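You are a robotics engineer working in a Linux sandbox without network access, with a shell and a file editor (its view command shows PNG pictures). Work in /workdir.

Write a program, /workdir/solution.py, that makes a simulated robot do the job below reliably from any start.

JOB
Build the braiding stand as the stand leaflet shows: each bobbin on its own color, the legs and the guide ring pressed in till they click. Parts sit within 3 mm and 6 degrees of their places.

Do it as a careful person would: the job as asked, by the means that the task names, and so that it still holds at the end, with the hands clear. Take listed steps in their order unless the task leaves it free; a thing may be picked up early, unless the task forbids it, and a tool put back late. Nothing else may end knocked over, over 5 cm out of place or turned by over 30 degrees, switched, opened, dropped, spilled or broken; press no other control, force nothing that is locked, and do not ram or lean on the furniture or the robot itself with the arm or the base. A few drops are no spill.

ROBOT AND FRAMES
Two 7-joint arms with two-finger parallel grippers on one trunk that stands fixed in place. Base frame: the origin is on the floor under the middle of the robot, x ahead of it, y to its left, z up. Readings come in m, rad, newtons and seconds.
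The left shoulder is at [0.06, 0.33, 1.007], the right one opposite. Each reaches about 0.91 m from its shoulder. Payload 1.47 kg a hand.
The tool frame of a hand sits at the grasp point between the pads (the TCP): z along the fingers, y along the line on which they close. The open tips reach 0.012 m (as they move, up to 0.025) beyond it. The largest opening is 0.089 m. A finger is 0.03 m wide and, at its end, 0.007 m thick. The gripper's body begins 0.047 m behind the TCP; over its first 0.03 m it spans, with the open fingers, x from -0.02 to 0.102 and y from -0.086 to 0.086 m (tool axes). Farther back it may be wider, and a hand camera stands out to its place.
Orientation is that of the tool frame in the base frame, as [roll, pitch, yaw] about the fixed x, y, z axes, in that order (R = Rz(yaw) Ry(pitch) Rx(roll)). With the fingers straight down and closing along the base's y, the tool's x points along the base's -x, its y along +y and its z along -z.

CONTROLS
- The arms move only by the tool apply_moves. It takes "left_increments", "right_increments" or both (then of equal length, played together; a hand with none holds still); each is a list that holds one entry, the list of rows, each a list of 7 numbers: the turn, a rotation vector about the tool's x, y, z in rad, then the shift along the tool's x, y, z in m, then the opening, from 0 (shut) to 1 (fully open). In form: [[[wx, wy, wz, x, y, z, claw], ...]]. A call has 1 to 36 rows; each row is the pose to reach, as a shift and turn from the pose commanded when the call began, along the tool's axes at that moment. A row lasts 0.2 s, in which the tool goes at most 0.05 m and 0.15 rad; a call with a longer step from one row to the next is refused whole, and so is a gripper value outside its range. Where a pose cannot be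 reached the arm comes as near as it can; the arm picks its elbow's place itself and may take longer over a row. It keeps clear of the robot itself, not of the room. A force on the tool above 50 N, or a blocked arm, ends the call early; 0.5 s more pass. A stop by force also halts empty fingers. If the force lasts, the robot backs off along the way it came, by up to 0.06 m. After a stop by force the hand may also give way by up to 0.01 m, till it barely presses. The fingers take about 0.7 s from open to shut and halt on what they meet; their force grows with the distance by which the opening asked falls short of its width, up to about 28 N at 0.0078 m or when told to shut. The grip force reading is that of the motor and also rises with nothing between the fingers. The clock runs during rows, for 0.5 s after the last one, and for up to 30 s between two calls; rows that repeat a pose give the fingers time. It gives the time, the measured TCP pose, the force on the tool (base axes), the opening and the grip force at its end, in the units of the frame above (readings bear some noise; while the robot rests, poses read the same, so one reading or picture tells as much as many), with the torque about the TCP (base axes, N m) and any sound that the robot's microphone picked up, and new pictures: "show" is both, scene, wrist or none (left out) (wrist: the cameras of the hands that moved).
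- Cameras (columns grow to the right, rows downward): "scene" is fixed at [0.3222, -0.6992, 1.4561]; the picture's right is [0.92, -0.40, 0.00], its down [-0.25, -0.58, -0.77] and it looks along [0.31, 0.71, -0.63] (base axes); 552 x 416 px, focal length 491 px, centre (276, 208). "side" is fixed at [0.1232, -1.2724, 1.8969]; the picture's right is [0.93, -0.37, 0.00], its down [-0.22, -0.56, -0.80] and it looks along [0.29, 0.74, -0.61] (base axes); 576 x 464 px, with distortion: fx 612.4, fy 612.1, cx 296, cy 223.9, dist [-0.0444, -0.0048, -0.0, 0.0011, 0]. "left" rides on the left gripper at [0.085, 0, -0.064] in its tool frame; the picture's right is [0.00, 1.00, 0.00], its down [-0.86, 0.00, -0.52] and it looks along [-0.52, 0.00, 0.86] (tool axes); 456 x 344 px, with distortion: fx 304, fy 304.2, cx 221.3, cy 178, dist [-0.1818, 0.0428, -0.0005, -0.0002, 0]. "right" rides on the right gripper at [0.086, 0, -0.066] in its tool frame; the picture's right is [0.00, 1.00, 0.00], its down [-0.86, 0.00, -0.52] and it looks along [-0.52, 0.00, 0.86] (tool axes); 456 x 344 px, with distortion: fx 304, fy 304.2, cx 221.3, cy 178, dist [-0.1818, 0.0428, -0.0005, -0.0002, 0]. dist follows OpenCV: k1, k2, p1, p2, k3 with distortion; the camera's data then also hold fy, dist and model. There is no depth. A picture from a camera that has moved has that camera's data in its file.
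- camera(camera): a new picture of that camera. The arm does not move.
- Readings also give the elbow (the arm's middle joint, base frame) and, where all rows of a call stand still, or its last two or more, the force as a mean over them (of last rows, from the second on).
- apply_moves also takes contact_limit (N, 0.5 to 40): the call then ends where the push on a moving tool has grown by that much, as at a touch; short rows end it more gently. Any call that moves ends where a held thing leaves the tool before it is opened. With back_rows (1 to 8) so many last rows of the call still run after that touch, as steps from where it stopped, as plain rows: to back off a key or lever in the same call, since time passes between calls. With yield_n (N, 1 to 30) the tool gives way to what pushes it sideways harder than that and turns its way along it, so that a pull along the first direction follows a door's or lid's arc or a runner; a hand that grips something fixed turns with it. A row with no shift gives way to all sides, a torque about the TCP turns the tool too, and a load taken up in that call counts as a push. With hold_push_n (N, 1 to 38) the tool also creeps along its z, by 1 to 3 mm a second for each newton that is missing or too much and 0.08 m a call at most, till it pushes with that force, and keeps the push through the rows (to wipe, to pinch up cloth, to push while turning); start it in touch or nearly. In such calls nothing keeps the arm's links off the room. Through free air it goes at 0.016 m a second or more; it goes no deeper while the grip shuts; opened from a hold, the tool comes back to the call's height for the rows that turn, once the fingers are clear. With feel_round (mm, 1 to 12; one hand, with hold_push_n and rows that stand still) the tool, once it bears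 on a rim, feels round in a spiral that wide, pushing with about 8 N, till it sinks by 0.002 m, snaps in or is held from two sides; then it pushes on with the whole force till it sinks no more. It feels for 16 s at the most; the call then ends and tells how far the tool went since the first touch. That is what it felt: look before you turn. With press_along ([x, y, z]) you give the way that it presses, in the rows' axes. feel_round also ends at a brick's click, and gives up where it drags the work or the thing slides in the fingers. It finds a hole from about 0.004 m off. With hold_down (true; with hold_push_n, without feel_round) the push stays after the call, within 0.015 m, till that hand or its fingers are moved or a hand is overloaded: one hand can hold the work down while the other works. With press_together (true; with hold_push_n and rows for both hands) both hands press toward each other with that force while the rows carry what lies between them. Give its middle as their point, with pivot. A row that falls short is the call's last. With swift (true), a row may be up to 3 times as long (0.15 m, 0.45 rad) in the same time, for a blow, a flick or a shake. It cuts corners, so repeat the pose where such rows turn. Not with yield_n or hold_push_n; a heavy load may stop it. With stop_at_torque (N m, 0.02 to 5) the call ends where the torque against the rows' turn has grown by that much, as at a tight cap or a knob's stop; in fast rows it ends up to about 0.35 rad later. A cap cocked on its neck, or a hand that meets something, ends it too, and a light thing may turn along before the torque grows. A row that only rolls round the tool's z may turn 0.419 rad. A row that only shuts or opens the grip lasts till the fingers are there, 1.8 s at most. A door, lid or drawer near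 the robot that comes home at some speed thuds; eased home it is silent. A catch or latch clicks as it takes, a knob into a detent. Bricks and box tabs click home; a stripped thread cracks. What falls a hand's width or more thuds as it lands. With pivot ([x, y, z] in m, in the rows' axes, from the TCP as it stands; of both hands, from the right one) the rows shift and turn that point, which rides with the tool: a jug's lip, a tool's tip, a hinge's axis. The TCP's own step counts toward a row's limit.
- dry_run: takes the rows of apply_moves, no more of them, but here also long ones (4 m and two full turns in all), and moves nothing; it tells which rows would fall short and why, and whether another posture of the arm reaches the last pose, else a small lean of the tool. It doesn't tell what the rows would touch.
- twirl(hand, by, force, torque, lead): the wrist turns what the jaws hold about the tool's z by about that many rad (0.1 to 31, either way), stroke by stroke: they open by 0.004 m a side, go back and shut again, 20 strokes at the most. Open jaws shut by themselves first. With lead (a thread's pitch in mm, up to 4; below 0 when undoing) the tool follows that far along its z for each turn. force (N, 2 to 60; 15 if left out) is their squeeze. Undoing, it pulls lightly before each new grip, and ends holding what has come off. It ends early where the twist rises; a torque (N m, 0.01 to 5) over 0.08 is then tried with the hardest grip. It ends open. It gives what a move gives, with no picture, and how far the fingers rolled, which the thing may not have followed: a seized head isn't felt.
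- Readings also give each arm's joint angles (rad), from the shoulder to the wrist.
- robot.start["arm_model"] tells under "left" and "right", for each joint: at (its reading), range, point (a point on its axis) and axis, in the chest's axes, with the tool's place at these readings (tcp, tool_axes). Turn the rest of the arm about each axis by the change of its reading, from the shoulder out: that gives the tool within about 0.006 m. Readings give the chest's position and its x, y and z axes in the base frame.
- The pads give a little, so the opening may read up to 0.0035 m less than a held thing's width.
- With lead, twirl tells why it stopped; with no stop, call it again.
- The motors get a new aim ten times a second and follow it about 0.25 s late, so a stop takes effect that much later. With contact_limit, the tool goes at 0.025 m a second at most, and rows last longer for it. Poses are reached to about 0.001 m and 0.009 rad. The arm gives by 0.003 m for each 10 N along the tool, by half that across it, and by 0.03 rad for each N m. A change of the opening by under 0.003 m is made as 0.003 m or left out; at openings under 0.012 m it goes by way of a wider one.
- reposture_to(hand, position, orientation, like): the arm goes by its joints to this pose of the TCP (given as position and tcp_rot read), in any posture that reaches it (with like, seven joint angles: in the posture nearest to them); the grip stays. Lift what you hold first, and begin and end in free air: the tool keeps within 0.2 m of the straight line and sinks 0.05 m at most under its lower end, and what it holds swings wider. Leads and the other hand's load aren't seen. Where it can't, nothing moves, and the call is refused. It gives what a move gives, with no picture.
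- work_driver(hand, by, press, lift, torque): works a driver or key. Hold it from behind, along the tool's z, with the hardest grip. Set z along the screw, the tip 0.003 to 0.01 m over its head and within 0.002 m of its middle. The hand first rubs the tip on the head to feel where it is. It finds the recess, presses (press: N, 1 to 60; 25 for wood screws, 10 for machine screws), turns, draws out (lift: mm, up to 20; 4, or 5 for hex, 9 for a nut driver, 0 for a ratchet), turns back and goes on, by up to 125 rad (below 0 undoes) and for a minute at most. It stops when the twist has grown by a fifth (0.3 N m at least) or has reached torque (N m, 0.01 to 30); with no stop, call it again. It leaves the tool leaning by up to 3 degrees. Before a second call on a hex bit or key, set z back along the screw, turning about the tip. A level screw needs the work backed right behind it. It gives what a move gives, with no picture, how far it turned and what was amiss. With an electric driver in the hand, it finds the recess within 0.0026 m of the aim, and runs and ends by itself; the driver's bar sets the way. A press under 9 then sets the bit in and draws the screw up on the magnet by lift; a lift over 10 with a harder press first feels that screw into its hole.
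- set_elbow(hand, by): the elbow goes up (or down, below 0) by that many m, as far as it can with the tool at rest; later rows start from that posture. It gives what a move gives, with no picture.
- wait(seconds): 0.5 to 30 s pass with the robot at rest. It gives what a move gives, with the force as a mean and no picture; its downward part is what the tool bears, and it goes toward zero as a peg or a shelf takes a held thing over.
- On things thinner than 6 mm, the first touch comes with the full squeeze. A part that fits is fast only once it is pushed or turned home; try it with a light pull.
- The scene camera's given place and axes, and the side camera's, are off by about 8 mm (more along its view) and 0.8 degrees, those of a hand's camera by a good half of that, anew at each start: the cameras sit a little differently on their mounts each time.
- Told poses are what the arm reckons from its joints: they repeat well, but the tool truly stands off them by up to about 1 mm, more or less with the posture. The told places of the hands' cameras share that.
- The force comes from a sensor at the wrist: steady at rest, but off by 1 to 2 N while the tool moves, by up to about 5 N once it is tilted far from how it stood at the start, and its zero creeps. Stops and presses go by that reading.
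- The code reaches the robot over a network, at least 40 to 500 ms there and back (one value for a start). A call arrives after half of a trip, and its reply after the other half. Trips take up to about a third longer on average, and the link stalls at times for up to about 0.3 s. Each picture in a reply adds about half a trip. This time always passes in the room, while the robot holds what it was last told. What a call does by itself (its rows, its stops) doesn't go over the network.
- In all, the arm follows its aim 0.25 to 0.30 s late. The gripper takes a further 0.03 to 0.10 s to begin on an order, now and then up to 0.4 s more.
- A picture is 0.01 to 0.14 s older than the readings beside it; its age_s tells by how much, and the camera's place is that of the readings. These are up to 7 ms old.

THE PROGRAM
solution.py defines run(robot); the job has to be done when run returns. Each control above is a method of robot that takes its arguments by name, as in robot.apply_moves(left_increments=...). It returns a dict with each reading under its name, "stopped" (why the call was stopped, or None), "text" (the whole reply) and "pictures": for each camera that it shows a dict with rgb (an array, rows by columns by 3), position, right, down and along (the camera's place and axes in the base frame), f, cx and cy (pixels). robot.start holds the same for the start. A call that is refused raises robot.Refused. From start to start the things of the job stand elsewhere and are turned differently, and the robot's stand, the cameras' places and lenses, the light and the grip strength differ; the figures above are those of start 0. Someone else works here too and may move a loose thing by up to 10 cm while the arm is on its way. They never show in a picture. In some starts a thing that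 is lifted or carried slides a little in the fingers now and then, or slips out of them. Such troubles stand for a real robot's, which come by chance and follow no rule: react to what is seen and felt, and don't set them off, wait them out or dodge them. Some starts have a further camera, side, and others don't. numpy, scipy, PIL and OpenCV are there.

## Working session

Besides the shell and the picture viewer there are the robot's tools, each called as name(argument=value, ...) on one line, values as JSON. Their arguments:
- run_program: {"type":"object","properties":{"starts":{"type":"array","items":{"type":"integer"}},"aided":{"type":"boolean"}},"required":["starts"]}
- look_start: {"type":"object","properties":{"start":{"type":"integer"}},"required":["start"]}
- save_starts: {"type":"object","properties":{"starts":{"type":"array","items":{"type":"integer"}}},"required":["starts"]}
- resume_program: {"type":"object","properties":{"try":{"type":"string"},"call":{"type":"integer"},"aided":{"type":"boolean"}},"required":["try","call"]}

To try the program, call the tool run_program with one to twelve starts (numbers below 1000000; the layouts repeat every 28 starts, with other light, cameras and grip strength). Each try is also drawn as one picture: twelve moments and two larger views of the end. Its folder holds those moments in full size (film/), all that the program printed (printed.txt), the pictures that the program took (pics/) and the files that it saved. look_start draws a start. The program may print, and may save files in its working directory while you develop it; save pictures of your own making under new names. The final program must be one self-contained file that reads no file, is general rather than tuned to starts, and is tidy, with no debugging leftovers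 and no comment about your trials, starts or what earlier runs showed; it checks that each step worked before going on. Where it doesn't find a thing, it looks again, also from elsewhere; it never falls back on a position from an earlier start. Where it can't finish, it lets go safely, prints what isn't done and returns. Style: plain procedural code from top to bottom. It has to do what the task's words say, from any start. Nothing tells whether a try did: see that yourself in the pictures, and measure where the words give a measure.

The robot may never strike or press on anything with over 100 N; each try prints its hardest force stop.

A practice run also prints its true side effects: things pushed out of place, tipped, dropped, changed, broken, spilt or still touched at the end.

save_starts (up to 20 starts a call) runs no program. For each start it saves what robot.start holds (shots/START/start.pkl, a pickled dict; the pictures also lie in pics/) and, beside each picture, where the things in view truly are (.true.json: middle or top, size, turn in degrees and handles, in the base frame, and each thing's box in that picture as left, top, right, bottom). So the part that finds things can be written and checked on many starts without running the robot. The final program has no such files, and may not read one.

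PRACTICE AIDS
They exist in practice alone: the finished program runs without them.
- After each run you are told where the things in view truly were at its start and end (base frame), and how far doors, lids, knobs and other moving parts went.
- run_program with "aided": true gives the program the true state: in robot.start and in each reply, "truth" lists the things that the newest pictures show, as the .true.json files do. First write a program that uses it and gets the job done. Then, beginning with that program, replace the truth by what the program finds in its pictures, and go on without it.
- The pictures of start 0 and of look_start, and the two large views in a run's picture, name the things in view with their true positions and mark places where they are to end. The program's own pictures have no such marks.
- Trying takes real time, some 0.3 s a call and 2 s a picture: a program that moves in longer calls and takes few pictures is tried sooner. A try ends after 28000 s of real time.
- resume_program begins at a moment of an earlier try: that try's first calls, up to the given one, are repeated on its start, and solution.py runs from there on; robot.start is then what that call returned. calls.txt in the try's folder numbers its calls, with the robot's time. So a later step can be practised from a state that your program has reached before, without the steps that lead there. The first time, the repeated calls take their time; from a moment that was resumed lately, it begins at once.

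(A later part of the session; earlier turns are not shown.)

View /workdir/v/sc6.png

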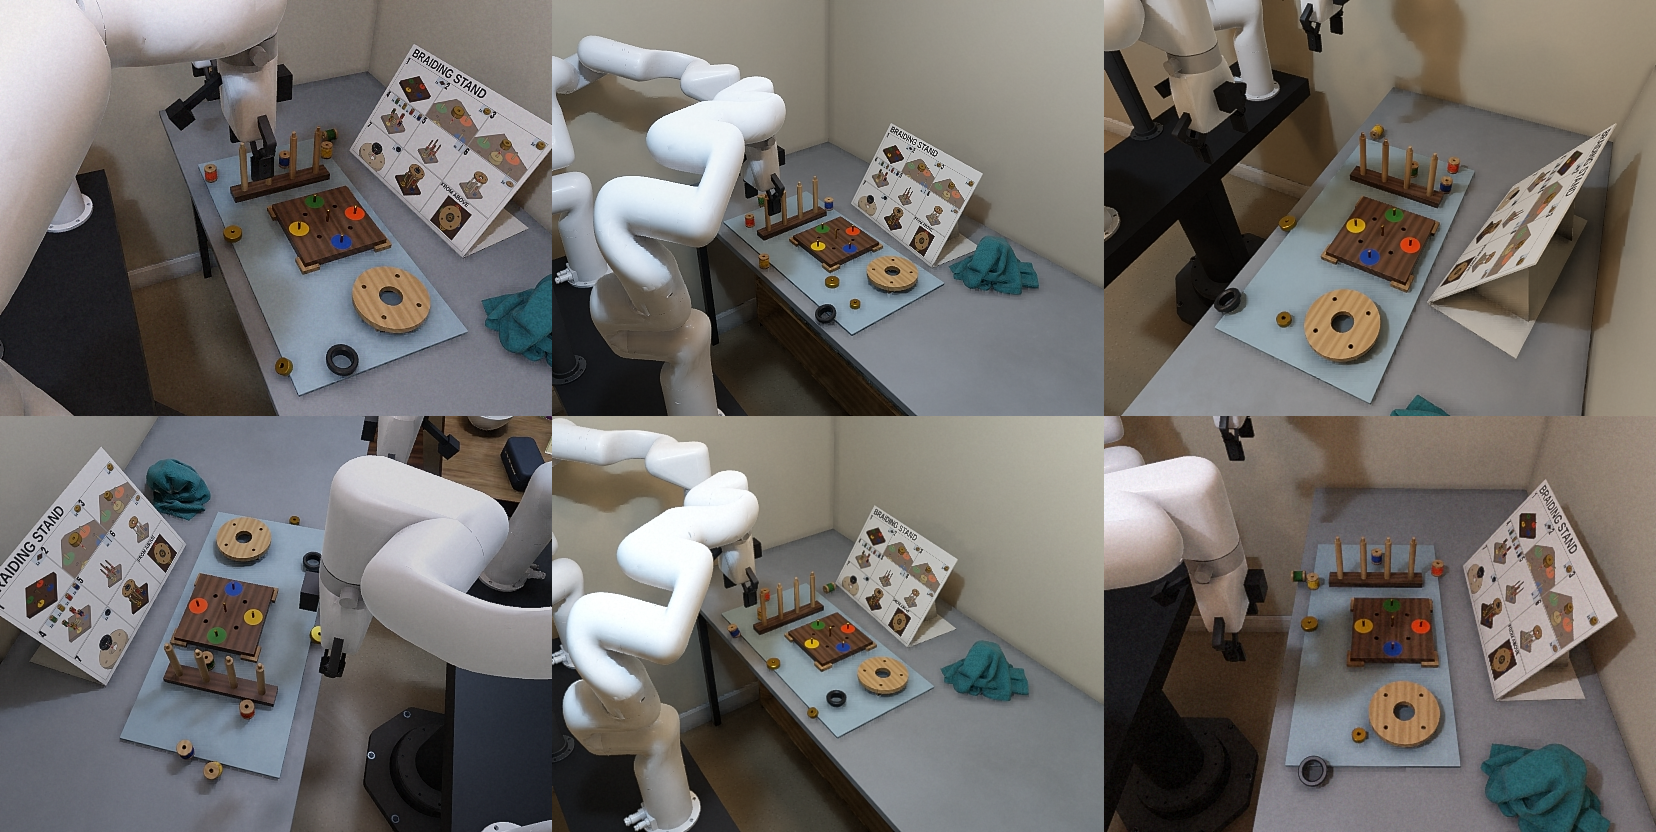

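View /workdir/v/sc12.png

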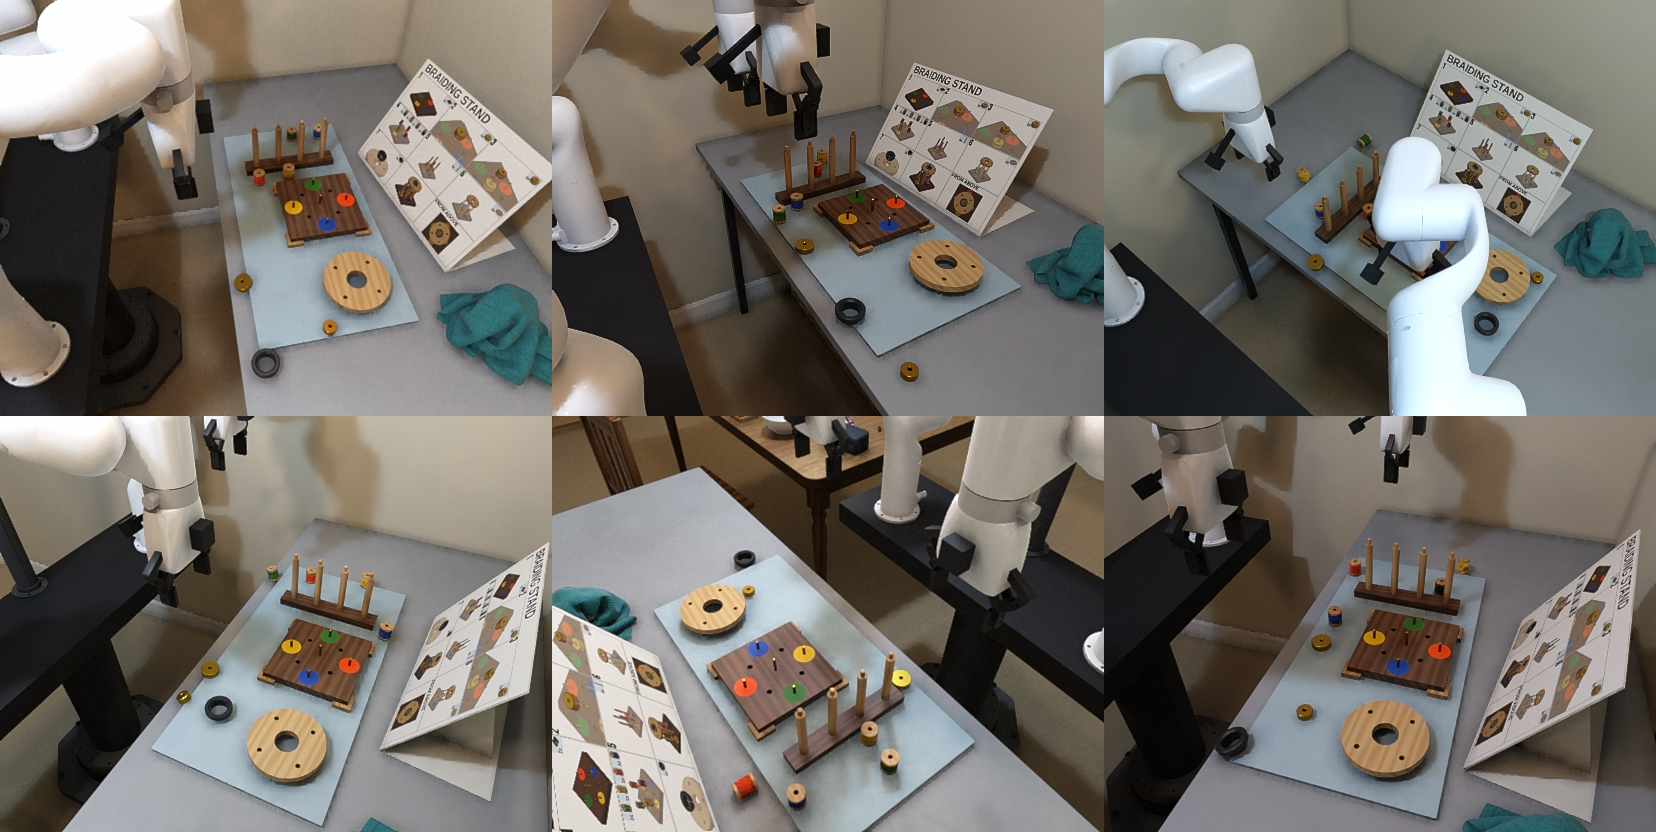

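View /workdir/v/sc18.png

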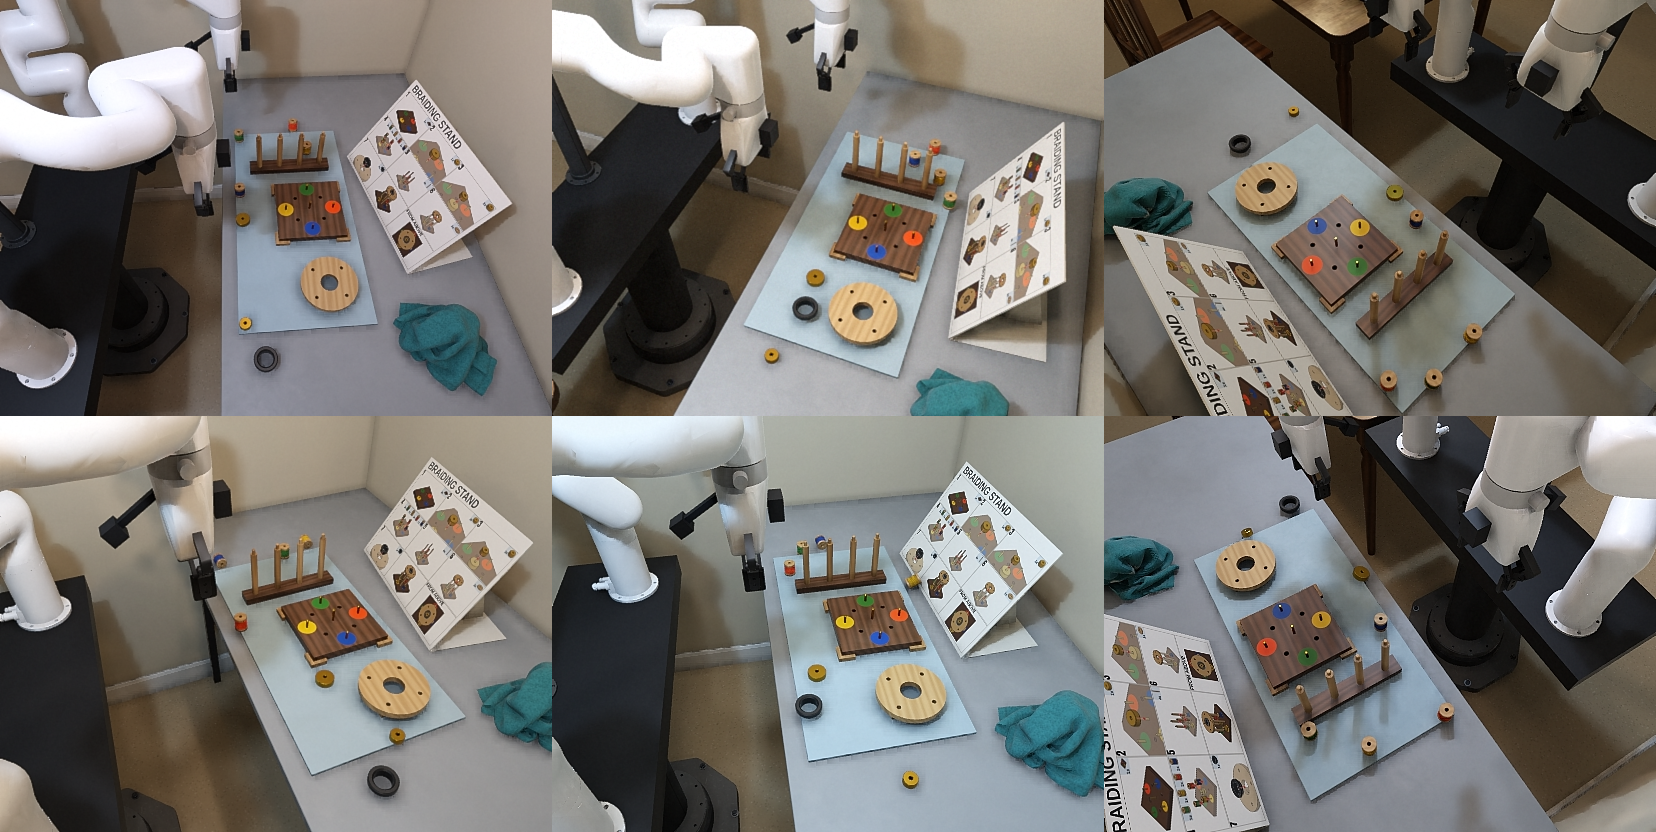

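View /workdir/v/sc24.png

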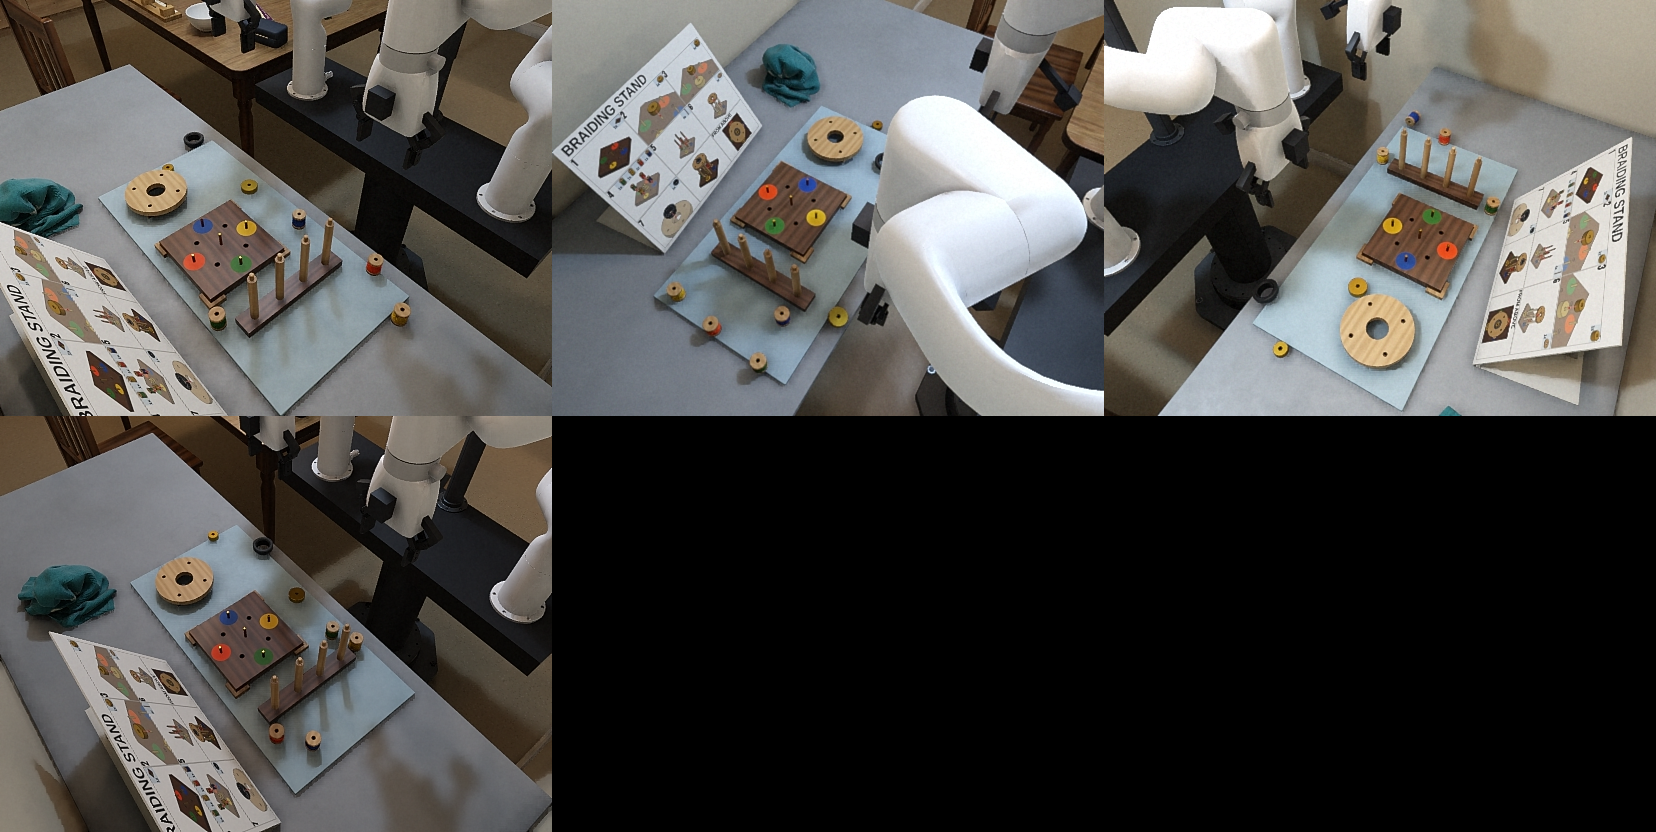

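```bash
cd /workdir; cat > tr.py <<'E'
import json,pickle,numpy as np
def truth(i):
    T={}
    for c in ['scene','side','left','right']:
        try: d=json.load(open(f'shots/{i}/pics/000_{c}.true.json'))
        except: continue
        for t in d['things']:
            T[(t['name'],tuple(t['centre']))]=t
    return [T[k] for k in sorted(T)]
if __name__=='__main__':
  for i in range(28):
    T=truth(i)
    b=[t for t in T if 'board' in t['name']][0]['centre']
    s=f'{i:2d} B({b[0]:.2f},{b[1]:.3f}) '
    for t in T:
        n=t['name']
        if n.startswith('stand') or 'top' in n: 
            if t['yaw']!=-90: s+='YAW!'
            continue
        c=t['centre']
        s+=f" {n[0].upper()}({(c[0]-b[0])*1000:.0f},{(c[1]-b[1])*1000:.0f},{(c[2]-.74)*1000:.0f}"+(f",t{t['tilt']}" if t['tilt'] else '')+')'
    print(s)
E
python3 tr.py
```

```text
 0 B(0.65,0.015)  G(96,-353,10) L(-94,-88,15) S(-151,-306,15) W(-157,210,26) W(0,308,26) W(155,149,26) W(181,256,18)
 1 B(0.60,0.015)  G(-39,-383,10) L(129,-140,15) S(-128,-264,15) W(-181,157,22,t19) W(-139,212,26) W(115,352,15,t90) W(156,260,26)
 2 B(0.65,-0.085)  G(-163,-275,18) L(-145,-114,15) S(-29,-378,7) W(-154,11,26) W(-15,320,26) W(57,358,15,t90) W(80,264,26)Traceback (most recent call last):
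  File "/workdir/tr.py", line 13, in <module>
    b=[t for t in T if 'board' in t['name']][0]['centre']
      ~~~~~~~~~~~~~~~~~~~~~~~~~~~~~~~~~~~~~~^^^
IndexError: list index out of range
```

look_start(start=1)

```text
time: 0.0
left_position: [0.4182, 0.1999, 1.0427]
left_tcp_rot: [3.141, 0.004, -3.14]
left_contact_force: [0.0, 0.0, 0.0]
left_ft_torque: [0.0, 0.0, 0.0]
left_opening: 0.0888
left_gripper_force: 0.0
left_joint angles: [0.67, -0.351, -0.274, 2.161, -0.098, 1.316, -2.704]
left_elbow: [0.0271, 0.3741, 1.3001]
right_position: [0.4213, -0.1899, 1.007]
right_tcp_rot: [-3.14, -0.002, -3.14]
right_contact_force: [0.0, 0.0, 0.0]
right_ft_torque: [0.0, 0.0, 0.0]
right_opening: 0.0888
right_gripper_force: 0.1
right_joint angles: [1.415, -0.504, -0.876, 2.211, -0.396, 1.293, -2.423]
right_elbow: [0.082, -0.4469, 1.28]
chest position: [-0.0002, -0.0001, 1.007]
chest axes: [[1.0, -0.0002, 0.0], [0.0002, 1.0, 0.0], [0.0, 0.0, 1.0]]
pictures: runs/003_start1/pics/000_scene.png, runs/003_start1/pics/000_right.png, runs/003_start1/pics/000_left.png, runs/003_start1/pics/000_side.png
```

```bash
cd /workdir; sed -i "s/b=\[t for t in T if 'board' in t\['name'\]\]\[0\]\['centre'\]/b=np.array([t for t in T if 'top' in t['name']][0]['centre'])+[-.06,.225,0]/" tr.py; python3 tr.py
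```

```text
 0 B(0.65,0.015)  G(96,-353,10) L(-94,-88,15) S(-151,-306,15) W(-157,210,26) W(0,308,26) W(155,149,26) W(181,256,18)
 1 B(0.60,0.015)  G(-39,-383,10) L(129,-140,15) S(-128,-264,15) W(-181,157,22,t19) W(-139,212,26) W(115,352,15,t90) W(156,260,26)
 2 B(0.65,-0.085)  G(-163,-275,18) L(-145,-114,15) S(-29,-378,7) W(-154,11,26) W(-15,320,26) W(57,358,15,t90) W(80,264,26)
 3 B(0.70,0.065)  G(-174,-343,14,t12) L(-124,-101,15) S(-48,-273,15) W(-137,316,26) W(-65,239,26) W(-7,360,15,t90) W(23,229,26)
 4 B(0.55,-0.085)  G(-153,-335,15,t16) L(-172,-93,13,t20) S(47,-322,15) W(-164,-11,26) W(-157,130,26) W(-3,226,26) W(109,343,21,t18)
 5 B(0.60,0.065)  G(-73,-212,18) L(-149,-127,15) S(-174,-280,12,t24) W(-131,49,26) W(-103,119,26) W(98,129,26) W(116,314,26)
 6 B(0.55,0.065)  G(-77,-301,18) L(-157,51,15) S(-170,-273,13,t35) W(-148,254,26) W(39,241,26) W(153,239,26) W(198,313,15,t90)
 7 B(0.65,0.015)  G(-177,-237,16,t16) L(-84,-142,15) S(-93,-250,15) W(-182,48,18) W(-108,251,26) W(-4,344,21,t15) W(153,181,26)
 8 B(0.65,-0.085)  G(-170,-271,17,t23) L(-181,-46,11,t14) S(-50,-258,15) W(-140,359,15,t90) W(18,238,26) W(110,298,26) W(116,218,26)
 9 B(0.65,-0.035)  G(-127,-201,18) L(-179,0,12,t15) S(-49,-339,7) W(-71,214,26) W(-40,343,21,t17) W(22,320,26) W(42,129,26)
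10 B(0.65,-0.035)  G(-95,-222,18) L(-157,2,15) S(-171,-224,12,t30) W(-181,198,21,t19) W(-68,225,26) W(-5,314,26) W(206,243,15,t90)
11 B(0.65,0.065)  G(-109,-340,15,t14) L(-155,18,15) S(-28,-267,15) W(-201,183,15,t91) W(-159,152,26) W(2,251,26) W(162,206,26)
12 B(0.65,-0.085)  G(-157,-353,10) L(-175,-173,12,t17) S(-20,-308,15) W(-90,121,26) W(-11,127,26) W(30,278,26) W(108,272,26)
13 B(0.60,0.065)  G(-160,-232,18) L(-145,-24,15) S(-139,-374,7) W(-149,97,26) W(-91,125,26) W(26,249,26) W(75,308,26)
14 B(0.60,-0.085)  G(-54,-268,18) L(-176,133,12,t17) S(123,-293,15) W(-62,223,26) W(-2,343,21,t17) W(11,127,26) W(199,304,15,t90)
15 B(0.65,0.065)  G(-91,-205,18) L(-161,-122,15) S(-172,-205,12,t28) W(-183,245,21,t16) W(-84,274,26) W(58,316,26) W(150,142,26)
16 B(0.60,-0.035)  G(-86,-353,10) L(-145,153,15) S(-35,-241,15) W(-18,211,26) W(-12,270,26) W(143,228,26) W(199,159,15,t90)
17 B(0.65,0.015)  G(-172,-299,17,t20) L(-128,-29,15) S(-88,-206,15) W(-148,244,26) W(-127,47,26) W(68,225,26) W(103,341,21,t19)
18 B(0.65,0.015)  G(-105,-386,10) L(-146,-16,15) S(-148,-305,15) W(-152,79,26) W(-150,300,26) W(29,343,21,t16) W(61,233,26)
19 B(0.65,0.065)  G(-56,-252,18) L(-66,-169,15) S(-81,-368,7) W(42,262,26) W(80,323,26) W(118,218,26) W(159,148,26)
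20 B(0.65,-0.085)  G(26,-395,10) L(-155,-22,15) S(-146,-400,7) W(-134,67,26) W(-29,319,26) W(87,324,26) W(148,271,26)
21 B(0.65,0.015)  G(-59,-384,10) L(-50,-142,15) S(12,-317,15) W(-159,78,26) W(-129,355,15,t90) W(49,316,26) W(134,356,15,t90)
22 B(0.60,0.065)  G(-146,-215,18) L(-115,-128,15) S(7,-395,7) W(-126,242,26) W(-78,340,18) W(-17,367,15,t90) W(188,132,21,t62)
23 B(0.60,0.065)  G(-116,-364,10) L(-169,-74,14,t23) S(18,-333,12,t26) W(-145,316,26) W(-138,71,26) W(21,296,26) W(108,211,26)
24 B(0.60,0.015)  G(-125,-352,10) L(-120,-109,15) S(-9,-292,15) W(-159,239,26) W(-130,52,26) W(-113,340,18) W(144,131,26)
25 B(0.65,0.065)  G(-81,-231,18) L(-181,164,11,t14) S(-1,-340,7) W(-105,321,26) W(-91,225,26) W(13,313,26) W(120,296,26)
26 B(0.60,0.015)  G(-177,-260,15,t15) L(-21,-161,15) S(-84,-340,7) W(-150,358,15,t90) W(-149,181,26) W(-40,322,26) W(148,165,26)
27 B(0.60,0.015)  G(-164,-203,18) L(-132,-27,15) S(-86,-321,15) W(-144,162,26) W(-124,107,26) W(78,273,26) W(124,218,26)
```

View /workdir/runs/003_start1/pics/000_scene.png

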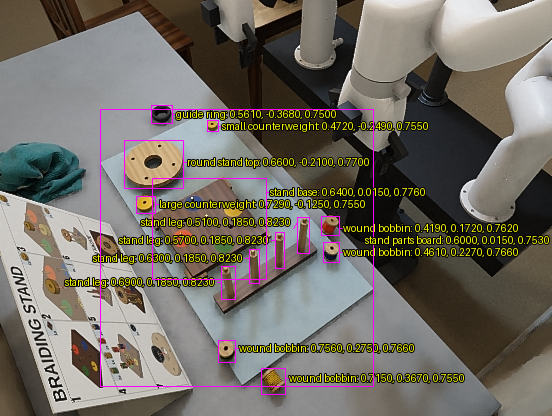

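```bash
cd /workdir; cat > lib0.py <<'E'
import numpy as np, cv2, pickle
from scipy.spatial.transform import Rotation as Rot
S={}
def unit(v): v=np.asarray(v,float); return v/np.linalg.norm(v)
def note(r):
    S['r']=r; return r
def pose(h):
    r=S['r']; return np.array(r[h+'_position']), Rot.from_euler('xyz',r[h+'_tcp_rot']).as_matrix()
def frame(az,tilt):
    # camera side toward azimuth az (deg); tilt>0 camera up
    a=np.radians(az); t=np.radians(tilt)
    h=np.array([np.cos(a),np.sin(a),0]); up=np.array([0,0,1.])
    x=h*np.cos(t)+up*np.sin(t); z=h*np.sin(t)-up*np.cos(t)
    return np.column_stack([x,np.cross(z,x),z])
def rows_to(h,p,R,claw,step=0.04,astep=0.13):
    p0,R0=pose(h)
    d=R0.T@(np.asarray(p)-p0); w=Rot.from_matrix(R0.T@R).as_rotvec()
    n=int(max(1,np.ceil(np.linalg.norm(d)/step),np.ceil(np.linalg.norm(w)/astep)))
    return [[*(w*k/n),*(d*k/n),claw] for k in range(1,n+1)]
def go(h,p,R=None,claw=None,step=0.04,**kw):
    if R is None: R=pose(h)[1]
    if claw is not None: S[h+'claw']=claw
    rows=rows_to(h,p,R,S.get(h+'claw',1.0),step)
    r=note(S['robot'].apply_moves(**{h+'_increments':[[[float(v) for v in x] for x in rows]]},**kw))
    p1,R1=pose(h)
    print(h,'t',r['time'],'err',np.round((p1-p)*1000,1),np.round(Rot.from_matrix(R1@R.T).as_rotvec()*1000,1),'F',r[h+'_contact_force'],'op',r[h+'_opening'],r[h+'_gripper_force'],r['stopped'])
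    return r
def repost(h,p,R,like=None):
    kw={} if like is None else {'like':[float(v) for v in like]}
    r=note(S['robot'].reposture_to(hand=h,position=[float(v) for v in p],orientation=[float(v) for v in Rot.from_matrix(R).as_euler('xyz')],**kw))
    p1,R1=pose(h)
    print('repost',h,'t',r['time'],np.round((p1-p)*1000,1),r[h+'_joint angles'],r['stopped'])
    return r
def snap(c,tag):
    r=S['robot'].camera(camera=c)
    pic=r['pictures'][c]
    S.setdefault('pics',{})[tag]=dict(pic,reading={k:v for k,v in S['r'].items() if k not in('pictures','arm_model')},truth=r.get('truth'))
    pickle.dump(S['pics'],open('pics.pkl','wb'))
    return r
E
cat > body.py <<'E'
def run(robot):
    import os,sys
    print(os.getcwd(),sys.version,os.path.exists('/workdir/lib0.py'))
    S['robot']=robot; note(robot.start)
    print([a for a in dir(robot) if not a.startswith('_')])
    go('left',[0.40,0.42,1.05])
    go('right',[0.62,0.0,1.02],frame(180,-30))
    r=snap('right','leaf1'); print(r.keys()); print(r['text'])
    go('right',[0.72,-0.08,0.98],frame(180,-25)); snap('right','leaf2')
    go('right',[0.72,0.07,0.98],frame(180,-25)); snap('right','leaf3')
    go('right',[0.74,-0.08,0.90],frame(180,-22)); snap('right','leaf4')
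    go('right',[0.74,0.05,0.90],frame(180,-22)); snap('right','leaf5')
    go('right',[0.66,0.0,0.86],frame(180,0)); snap('right','base1')
    go('right',[0.68,-0.21,0.85],frame(180,0)); snap('right','top1')
    go('right',[0.72,-0.338,0.80],frame(180,-15)); snap('right','ring1')
    go('right',[0.60,-0.2,0.86],frame(180,0))
    go('right',[0.54,-0.073,0.80],frame(180,0)); snap('right','large1')
    go('right',[0.45,-0.15,0.95],frame(180,0))
    go('left',[0.47,0.235,0.93],frame(180,0))
    go('left',[0.47,0.235,0.82],frame(180,0)); snap('left','bob1')
    go('left',[0.47,0.235,0.95],frame(180,0))
    go('left',[0.54,0.2,0.93],frame(180,-10)); snap('left','leg1')
    go('left',[0.42,0.2,1.0],frame(180,0))
    rows=rows_to('left',[0.9,0.1,0.9],frame(180,0),1.0,step=0.1)
    r=robot.dry_run(left_increments=[[[float(v) for v in x] for x in rows]]); print(r)
    # look at the left hand from its side
    go('right',[0.42,-0.05,1.0],frame(270,0))
    go('right',[0.42,-0.02,1.02],frame(270,-55)); snap('right','hand1')
    r=go('left',[0.42,0.2,1.0],frame(180,0),claw=0.0); r=go('left',[0.42,0.2,1.0],frame(180,0),claw=0.0); print(r['text']); print(r.keys()); snap('right','hand2'); snap('left','own0')
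    go('left',[0.42,0.2,1.0],frame(90,0),claw=0.0); snap('right','hand3')
    go('left',[0.42,0.2,1.0],frame(90,0),claw=0.5);  snap('right','hand4'); snap('left','own5')
    go('left',[0.42,0.2,1.0],frame(90,0),claw=1.0);  snap('right','hand5')
E
cat lib0.py body.py > solution.py
```

```text
(no output)
```

run_program(starts=[0], aided=true)

```text
start 0: the program ran to its end; ended at 46 s after 43 calls; force stops 0; side effects: none; picture: runs/004_start0/film.png
truly, at the start (base frame, m): large counterweight middle [0.556, -0.073, 0.755], turned -117.0 degrees; small counterweight middle [0.499, -0.291, 0.755], turned -81.0 degrees; wound bobbin middle [0.831, 0.271, 0.758], turned -146.0 degrees; wound bobbin middle [0.493, 0.225, 0.766], turned 153.0 degrees; wound bobbin middle [0.65, 0.323, 0.766], turned 125.0 degrees; wound bobbin middle [0.805, 0.164, 0.766], turned -99.0 degrees; round stand top middle [0.71, -0.21, 0.77], turned -90.0 degrees; stand leg middle [0.56, 0.185, 0.823], turned -90.0 degrees; stand leg middle [0.62, 0.185, 0.823], turned -90.0 degrees; stand leg middle [0.68, 0.185, 0.823], turned -90.0 degrees; stand leg middle [0.74, 0.185, 0.823], turned -90.0 degrees; guide ring middle [0.746, -0.338, 0.75], turned 68.0 degrees; stand parts board middle [0.65, 0.015, 0.753], turned -90.0 degrees; stand base middle [0.69, 0.015, 0.776], turned -90.0 degrees
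truly, at the end (base frame, m): large counterweight middle [0.556, -0.073, 0.755], turned -117.0 degrees; small counterweight middle [0.499, -0.291, 0.755], turned -81.0 degrees; wound bobbin middle [0.831, 0.271, 0.758], turned -146.0 degrees; wound bobbin middle [0.493, 0.225, 0.766], turned 153.0 degrees; wound bobbin middle [0.65, 0.323, 0.766], turned 125.0 degrees; wound bobbin middle [0.805, 0.164, 0.766], turned -99.0 degrees; round stand top middle [0.71, -0.21, 0.77], turned -90.0 degrees; stand leg middle [0.56, 0.185, 0.823], turned -90.0 degrees; stand leg middle [0.62, 0.185, 0.823], turned -90.0 degrees; stand leg middle [0.68, 0.185, 0.823], turned -90.0 degrees; stand leg middle [0.74, 0.185, 0.823], turned -90.0 degrees; guide ring middle [0.746, -0.338, 0.75], turned 68.0 degrees; stand parts board middle [0.65, 0.015, 0.753], turned -90.0 degrees; stand base middle [0.69, 0.015, 0.776], turned -90.0 degrees
w': -90.0, 'tilt': 0, 'foot_top_z': [0.752, 0.894]}, {'name': 'stand leg', 'centre': [0.74, 0.185, 0.823], 'size': [0.016, 0.016, 0.142], 'yaw': -90.0, 'tilt': 0, 'foot_top_z': [0.752, 0.894]}, {'name': 'guide ring', 'centre': [0.746, -0.338, 0.75], 'size': [0.054, 0.054, 0.021], 'yaw': 68.0, 'tilt': 0, 'foot_top_z': [0.74, 0.761]}, {'name': 'stand parts board', 'centre': [0.65, 0.015, 0.753], 'size': [0.65, 0.33, 0.026], 'yaw': -90.0, 'tilt': 0, 'foot_top_z': [0.74, 0.766]}, {'name': 'stand base', 'centre': [0.69, 0.015, 0.776], 'size': [0.184, 0.184, 0.056], 'yaw': -90.0, 'tilt': 0, 'foot_top_z': [0.748, 0.804]}], 'pictures': {}}
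right t 35.6 err [ 1.1 -4.5  0.1] [ -2.   -1.6 -36.2] F [-0.6, -0.1, 0.0] op 0.0888 0.1 None
right t 37.2 err [ -2.  -31.7 -19.3] [-898.7   21.8  -41.3] F [0.1, 0.1, 0.0] op 0.0888 0.1 None
left t 38.8 err [ 0.  -0.2  0.2] [-5.6  5.  -0.6] F [0.3, 0.1, 0.3] op 0.0 18.7 None
left t 39.6 err [-0.1 -0.4  0.2] [1.6 2.  0.6] F [0.2, 0.1, 0.4] op 0.0 18.9 None
time: 39.6
left_position: [0.4199, 0.1996, 1.0002]
left_tcp_rot: [3.14, -0.002, -3.141]
left_contact_force: [0.2, 0.1, 0.4]
left_ft_torque: [-0.03, 0.04, -0.02]
left_opening: 0.0
left_gripper_force: 18.9
left_joint angles: [1.398, -0.527, -0.881, 2.241, -0.417, 1.285, -2.426]
left_elbow: [0.0792, 0.454, 1.2771]
right_position: [0.4181, -0.0517, 1.0007]
right_tcp_rot: [3.138, 0.061, -1.616]
right_contact_force: [0.0, 0.1, 0.2]
right_ft_torque: [-0.02, 0.0, -0.01]
right_opening: 0.0888
right_gripper_force: 0.0
right_joint angles: [3.06, -1.911, -0.571, 1.927, -1.648, 2.545, -3.054]
right_elbow: [0.3521, -0.3259, 0.9512]
left joints allow a turn about the tool's z of: [1.222, -5.76]
chest position: [0.0001, 0.0001, 1.007]
chest axes: [[1.0, 0.0, 0.0], [0.0, 1.0, 0.0], [0.0, 0.0, 1.0]]
dict_keys(['stopped', 'text', 'time', 'left_position', 'left_tcp_rot', 'left_contact_force', 'left_ft_torque', 'left_opening', 'left_gripper_force', 'left_joint angles', 'left_elbow', 'right_position', 'right_tcp_rot', 'right_contact_force', 'right_ft_torque', 'right_opening', 'right_gripper_force', 'right_joint angles', 'right_elbow', "left joints allow a turn about the tool's z of", 'chest position', 'chest axes', 'truth', 'pictures'])
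left t 43.3 err [-0.2  0.5 -1.4] [  5.    0.9 113.2] F [0.4, 0.2, 0.4] op 0.0 19.3 None
left t 44.2 err [-0.3  0.4 -1.3] [  4.    0.8 113.2] F [0.3, 0.2, 0.1] op 0.0444 0.1 None
left t 45.9 err [-0.4  0.3 -1.3] [  4.    0.8 113.2] F [0.2, 0.1, 0.1] op 0.0888 0.1 None
```

```bash
cd /workdir; ls runs/004_start0 runs/004_start0/pics | head -60; cut -c1-260 runs/004_start0/printed.txt | head -70; head -20 runs/004_start0/calls.txt | cut -c1-200
```

```text
runs/004_start0:
calls.txt
film
film.png
pics
pics.pkl
printed.txt
solution.py

runs/004_start0/pics:
000_left.json
000_left.png
000_right.json
000_right.png
000_scene.json
000_scene.png
000_side.json
000_side.png
003_right.json
003_right.png
006_right.json
006_right.png
008_right.json
008_right.png
011_right.json
011_right.png
013_right.json
013_right.png
015_right.json
015_right.png
018_right.json
018_right.png
020_right.json
020_right.png
023_right.json
023_right.png
028_left.json
028_left.png
032_left.json
032_left.png
038_right.json
038_right.png
041_right.json
041_right.png
042_left.json
042_left.png
045_right.json
045_right.png
047_right.json
047_right.png
048_left.json
048_left.png
050_right.json
050_right.png
/workdir/runs/004_start0 3.13.15 (main, Aug  5 2026, 12:25:43) [GCC 15.3.0] True
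['Refused', 'start']
left t 1.8 err [-0.4 -0.3  0. ] [-2.2 -2.  -1. ] F [0.5, -0.5, 0.2] op 0.0888 0.1 None
right t 4.1 err [0.6 0.1 0. ] [ 0.5  1.6 -3.3] F [-0.2, -0.1, -0.1] op 0.0888 0.0 None
dict_keys(['stopped', 'text', 'taken', 'truth', 'pictures'])
taken
right t 6.5 err [-0.3  0.8  0.6] [-1.4 -3.7  3.9] F [0.3, -0.6, 0.0] op 0.0888 0.2 None
right t 9.0 err [ 0.1 -0.9  0.6] [-0.4 -1.7 -0.8] F [0.1, -0.3, 0.3] op 0.0888 0.1 None
right t 11.6 err [-0.7  0.7 -0.6] [ 1.5  4.  -1. ] F [0.3, -0.1, 0.0] op 0.0888 0.1 None
right t 13.2 err [ 1.1 -0.5  0.9] [ 0.6  2.  -1.4] F [0.0, -0.1, 0.3] op 0.0888 0.0 None
right t 14.5 err [-0.3  1.5  0.1] [ 1.6 -7.  -1.6] F [-0.3, -0.3, 0.5] op 0.0888 0.1 None
right t 16.7 err [ 0.3 -0.9 -1.2] [-1.6  2.   3.6] F [0.1, -0.1, -0.1] op 0.0888 0.1 None
right t 18.4 err [-0.2 -1.5  0.5] [-0.6  4.8 -1.7] F [0.0, -0.4, 0.3] op 0.0888 0.0 None
right t 20.2 err [-0.4  0.3 -0.4] [-3.6 -5.   3.6] F [0.1, -0.4, 0.0] op 0.0888 0.1 None
right t 21.6 err [ 0.5  0.8 -0.1] [-0.6  3.  -1.6] F [0.3, -0.3, 0.4] op 0.0888 0.1 None
right t 23.4 err [-0.6 -0.4 -0.2] [ 3.6 -0.  -0.4] F [0.0, -0.2, 0.1] op 0.0888 0.0 None
left t 25.2 err [0.1 0.6 0. ] [3.6 4.  1.6] F [0.2, 0.1, 0.4] op 0.0888 0.1 None
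left t 26.6 err [ 1.1  0.  -0.9] [-3.6 -4.  -1.6] F [0.7, 0.0, 0.2] op 0.0888 0.0 None
left t 28.1 err [-0.3 -0.4  0.1] [-1.6 -5.   0.4] F [0.2, -0.2, 0.1] op 0.0888 0.1 None
left t 29.5 err [-0.2 -1.1  0.5] [ 5.5  1.5 -0.6] F [-0.9, -0.5, 0.7] op 0.0888 0.1 None
left t 31.2 err [0.5 1.5 0.1] [-1.6 -9.  -0.6] F [-0.1, -0.1, 0.7] op 0.0888 0.1 None
{'stopped': None, 'text': 'left hand would fall short: row 4, 5, 6 (row 4: the arm is stretched; short by 0.007 m and 0.0 rad; no clear posture reaches the last pose from here)', 'left hand would fall short': 'row 4, 5, 6 (row 4: the arm is stretched; short by
right t 35.6 err [ 1.1 -4.5  0.1] [ -2.   -1.6 -36.2] F [-0.6, -0.1, 0.0] op 0.0888 0.1 None
right t 37.2 err [ -2.  -31.7 -19.3] [-898.7   21.8  -41.3] F [0.1, 0.1, 0.0] op 0.0888 0.1 None
left t 38.8 err [ 0.  -0.2  0.2] [-5.6  5.  -0.6] F [0.3, 0.1, 0.3] op 0.0 18.7 None
left t 39.6 err [-0.1 -0.4  0.2] [1.6 2.  0.6] F [0.2, 0.1, 0.4] op 0.0 18.9 None
time: 39.6
left_position: [0.4199, 0.1996, 1.0002]
left_tcp_rot: [3.14, -0.002, -3.141]
left_contact_force: [0.2, 0.1, 0.4]
left_ft_torque: [-0.03, 0.04, -0.02]
left_opening: 0.0
left_gripper_force: 18.9
left_joint angles: [1.398, -0.527, -0.881, 2.241, -0.417, 1.285, -2.426]
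left_elbow: [0.0792, 0.454, 1.2771]
right_position: [0.4181, -0.0517, 1.0007]
right_tcp_rot: [3.138, 0.061, -1.616]
right_contact_force: [0.0, 0.1, 0.2]
right_ft_torque: [-0.02, 0.0, -0.01]
right_opening: 0.0888
right_gripper_force: 0.0
right_joint angles: [3.06, -1.911, -0.571, 1.927, -1.648, 2.545, -3.054]
right_elbow: [0.3521, -0.3259, 0.9512]
left joints allow a turn about the tool's z of: [1.222, -5.76]
chest position: [0.0001, 0.0001, 1.007]
chest axes: [[1.0, 0.0, 0.0], [0.0, 1.0, 0.0], [0.0, 0.0, 1.0]]
dict_keys(['stopped', 'text', 'time', 'left_position', 'left_tcp_rot', 'left_contact_force', 'left_ft_torque', 'left_opening', 'left_gripper_force', 'left_joint angles', 'left_elbow', 'right_position', 'right_tcp_rot', 'right_contact_force', 'right_ft_torque',
left t 43.3 err [-0.2  0.5 -1.4] [  5.    0.9 113.2] F [0.4, 0.2, 0.4] op 0.0 19.3 None
left t 44.2 err [-0.3  0.4 -1.3] [  4.    0.8 113.2] F [0.3, 0.2, 0.1] op 0.0444 0.1 None
left t 45.9 err [-0.4  0.3 -1.3] [  4.    0.8 113.2] F [0.2, 0.1, 0.1] op 0.0888 0.1 None
1 1.8 s apply_moves
2 4.1 s apply_moves
3 4.2 s camera
4 6.5 s apply_moves
5 6.5 s camera
6 9.0 s apply_moves
7 9.1 s camera
8 11.6 s apply_moves
9 11.7 s camera
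10 13.2 s apply_moves
11 13.2 s camera
12 14.5 s apply_moves
13 14.6 s camera
14 16.7 s apply_moves
15 16.8 s camera
16 18.4 s apply_moves
17 18.5 s camera
18 20.2 s apply_moves
19 21.6 s apply_moves
20 21.7 s camera
```

```bash
cd /workdir; cat > mont.py <<'E'
import cv2,numpy as np,pickle,sys
def mont(ims,out,cols=3,sc=1.0):
    ims=[cv2.resize(i,None,fx=sc,fy=sc,interpolation=cv2.INTER_CUBIC) if sc!=1 else i for i in ims]
    h=max(i.shape[0] for i in ims); w=max(i.shape[1] for i in ims)
    ims=[cv2.copyMakeBorder(i,0,h-i.shape[0],0,w-i.shape[1],0) for i in ims]
    while len(ims)%cols: ims.append(ims[0]*0)
    cv2.imwrite(out,np.vstack([np.hstack(ims[k:k+cols]) for k in range(0,len(ims),cols)]))
if __name__=='__main__':
    P=pickle.load(open(sys.argv[1],'rb'))
    mont([P[t]['rgb'][:,:,::-1] for t in sys.argv[5:]],sys.argv[2],int(sys.argv[3]),float(sys.argv[4]))
E
python3 mont.py runs/004_start0/pics.pkl v/a.png 2 2 leaf2 leaf3 leaf4 leaf5;  python3 mont.py runs/004_start0/pics.pkl v/b.png 3 1.5 base1 top1 ring1 large1 bob1 leg1; python3 mont.py runs/004_start0/pics.pkl v/c.png 3 1 hand1 hand3 hand5 own0 own5 leaf1
```

```text
(no output)
```

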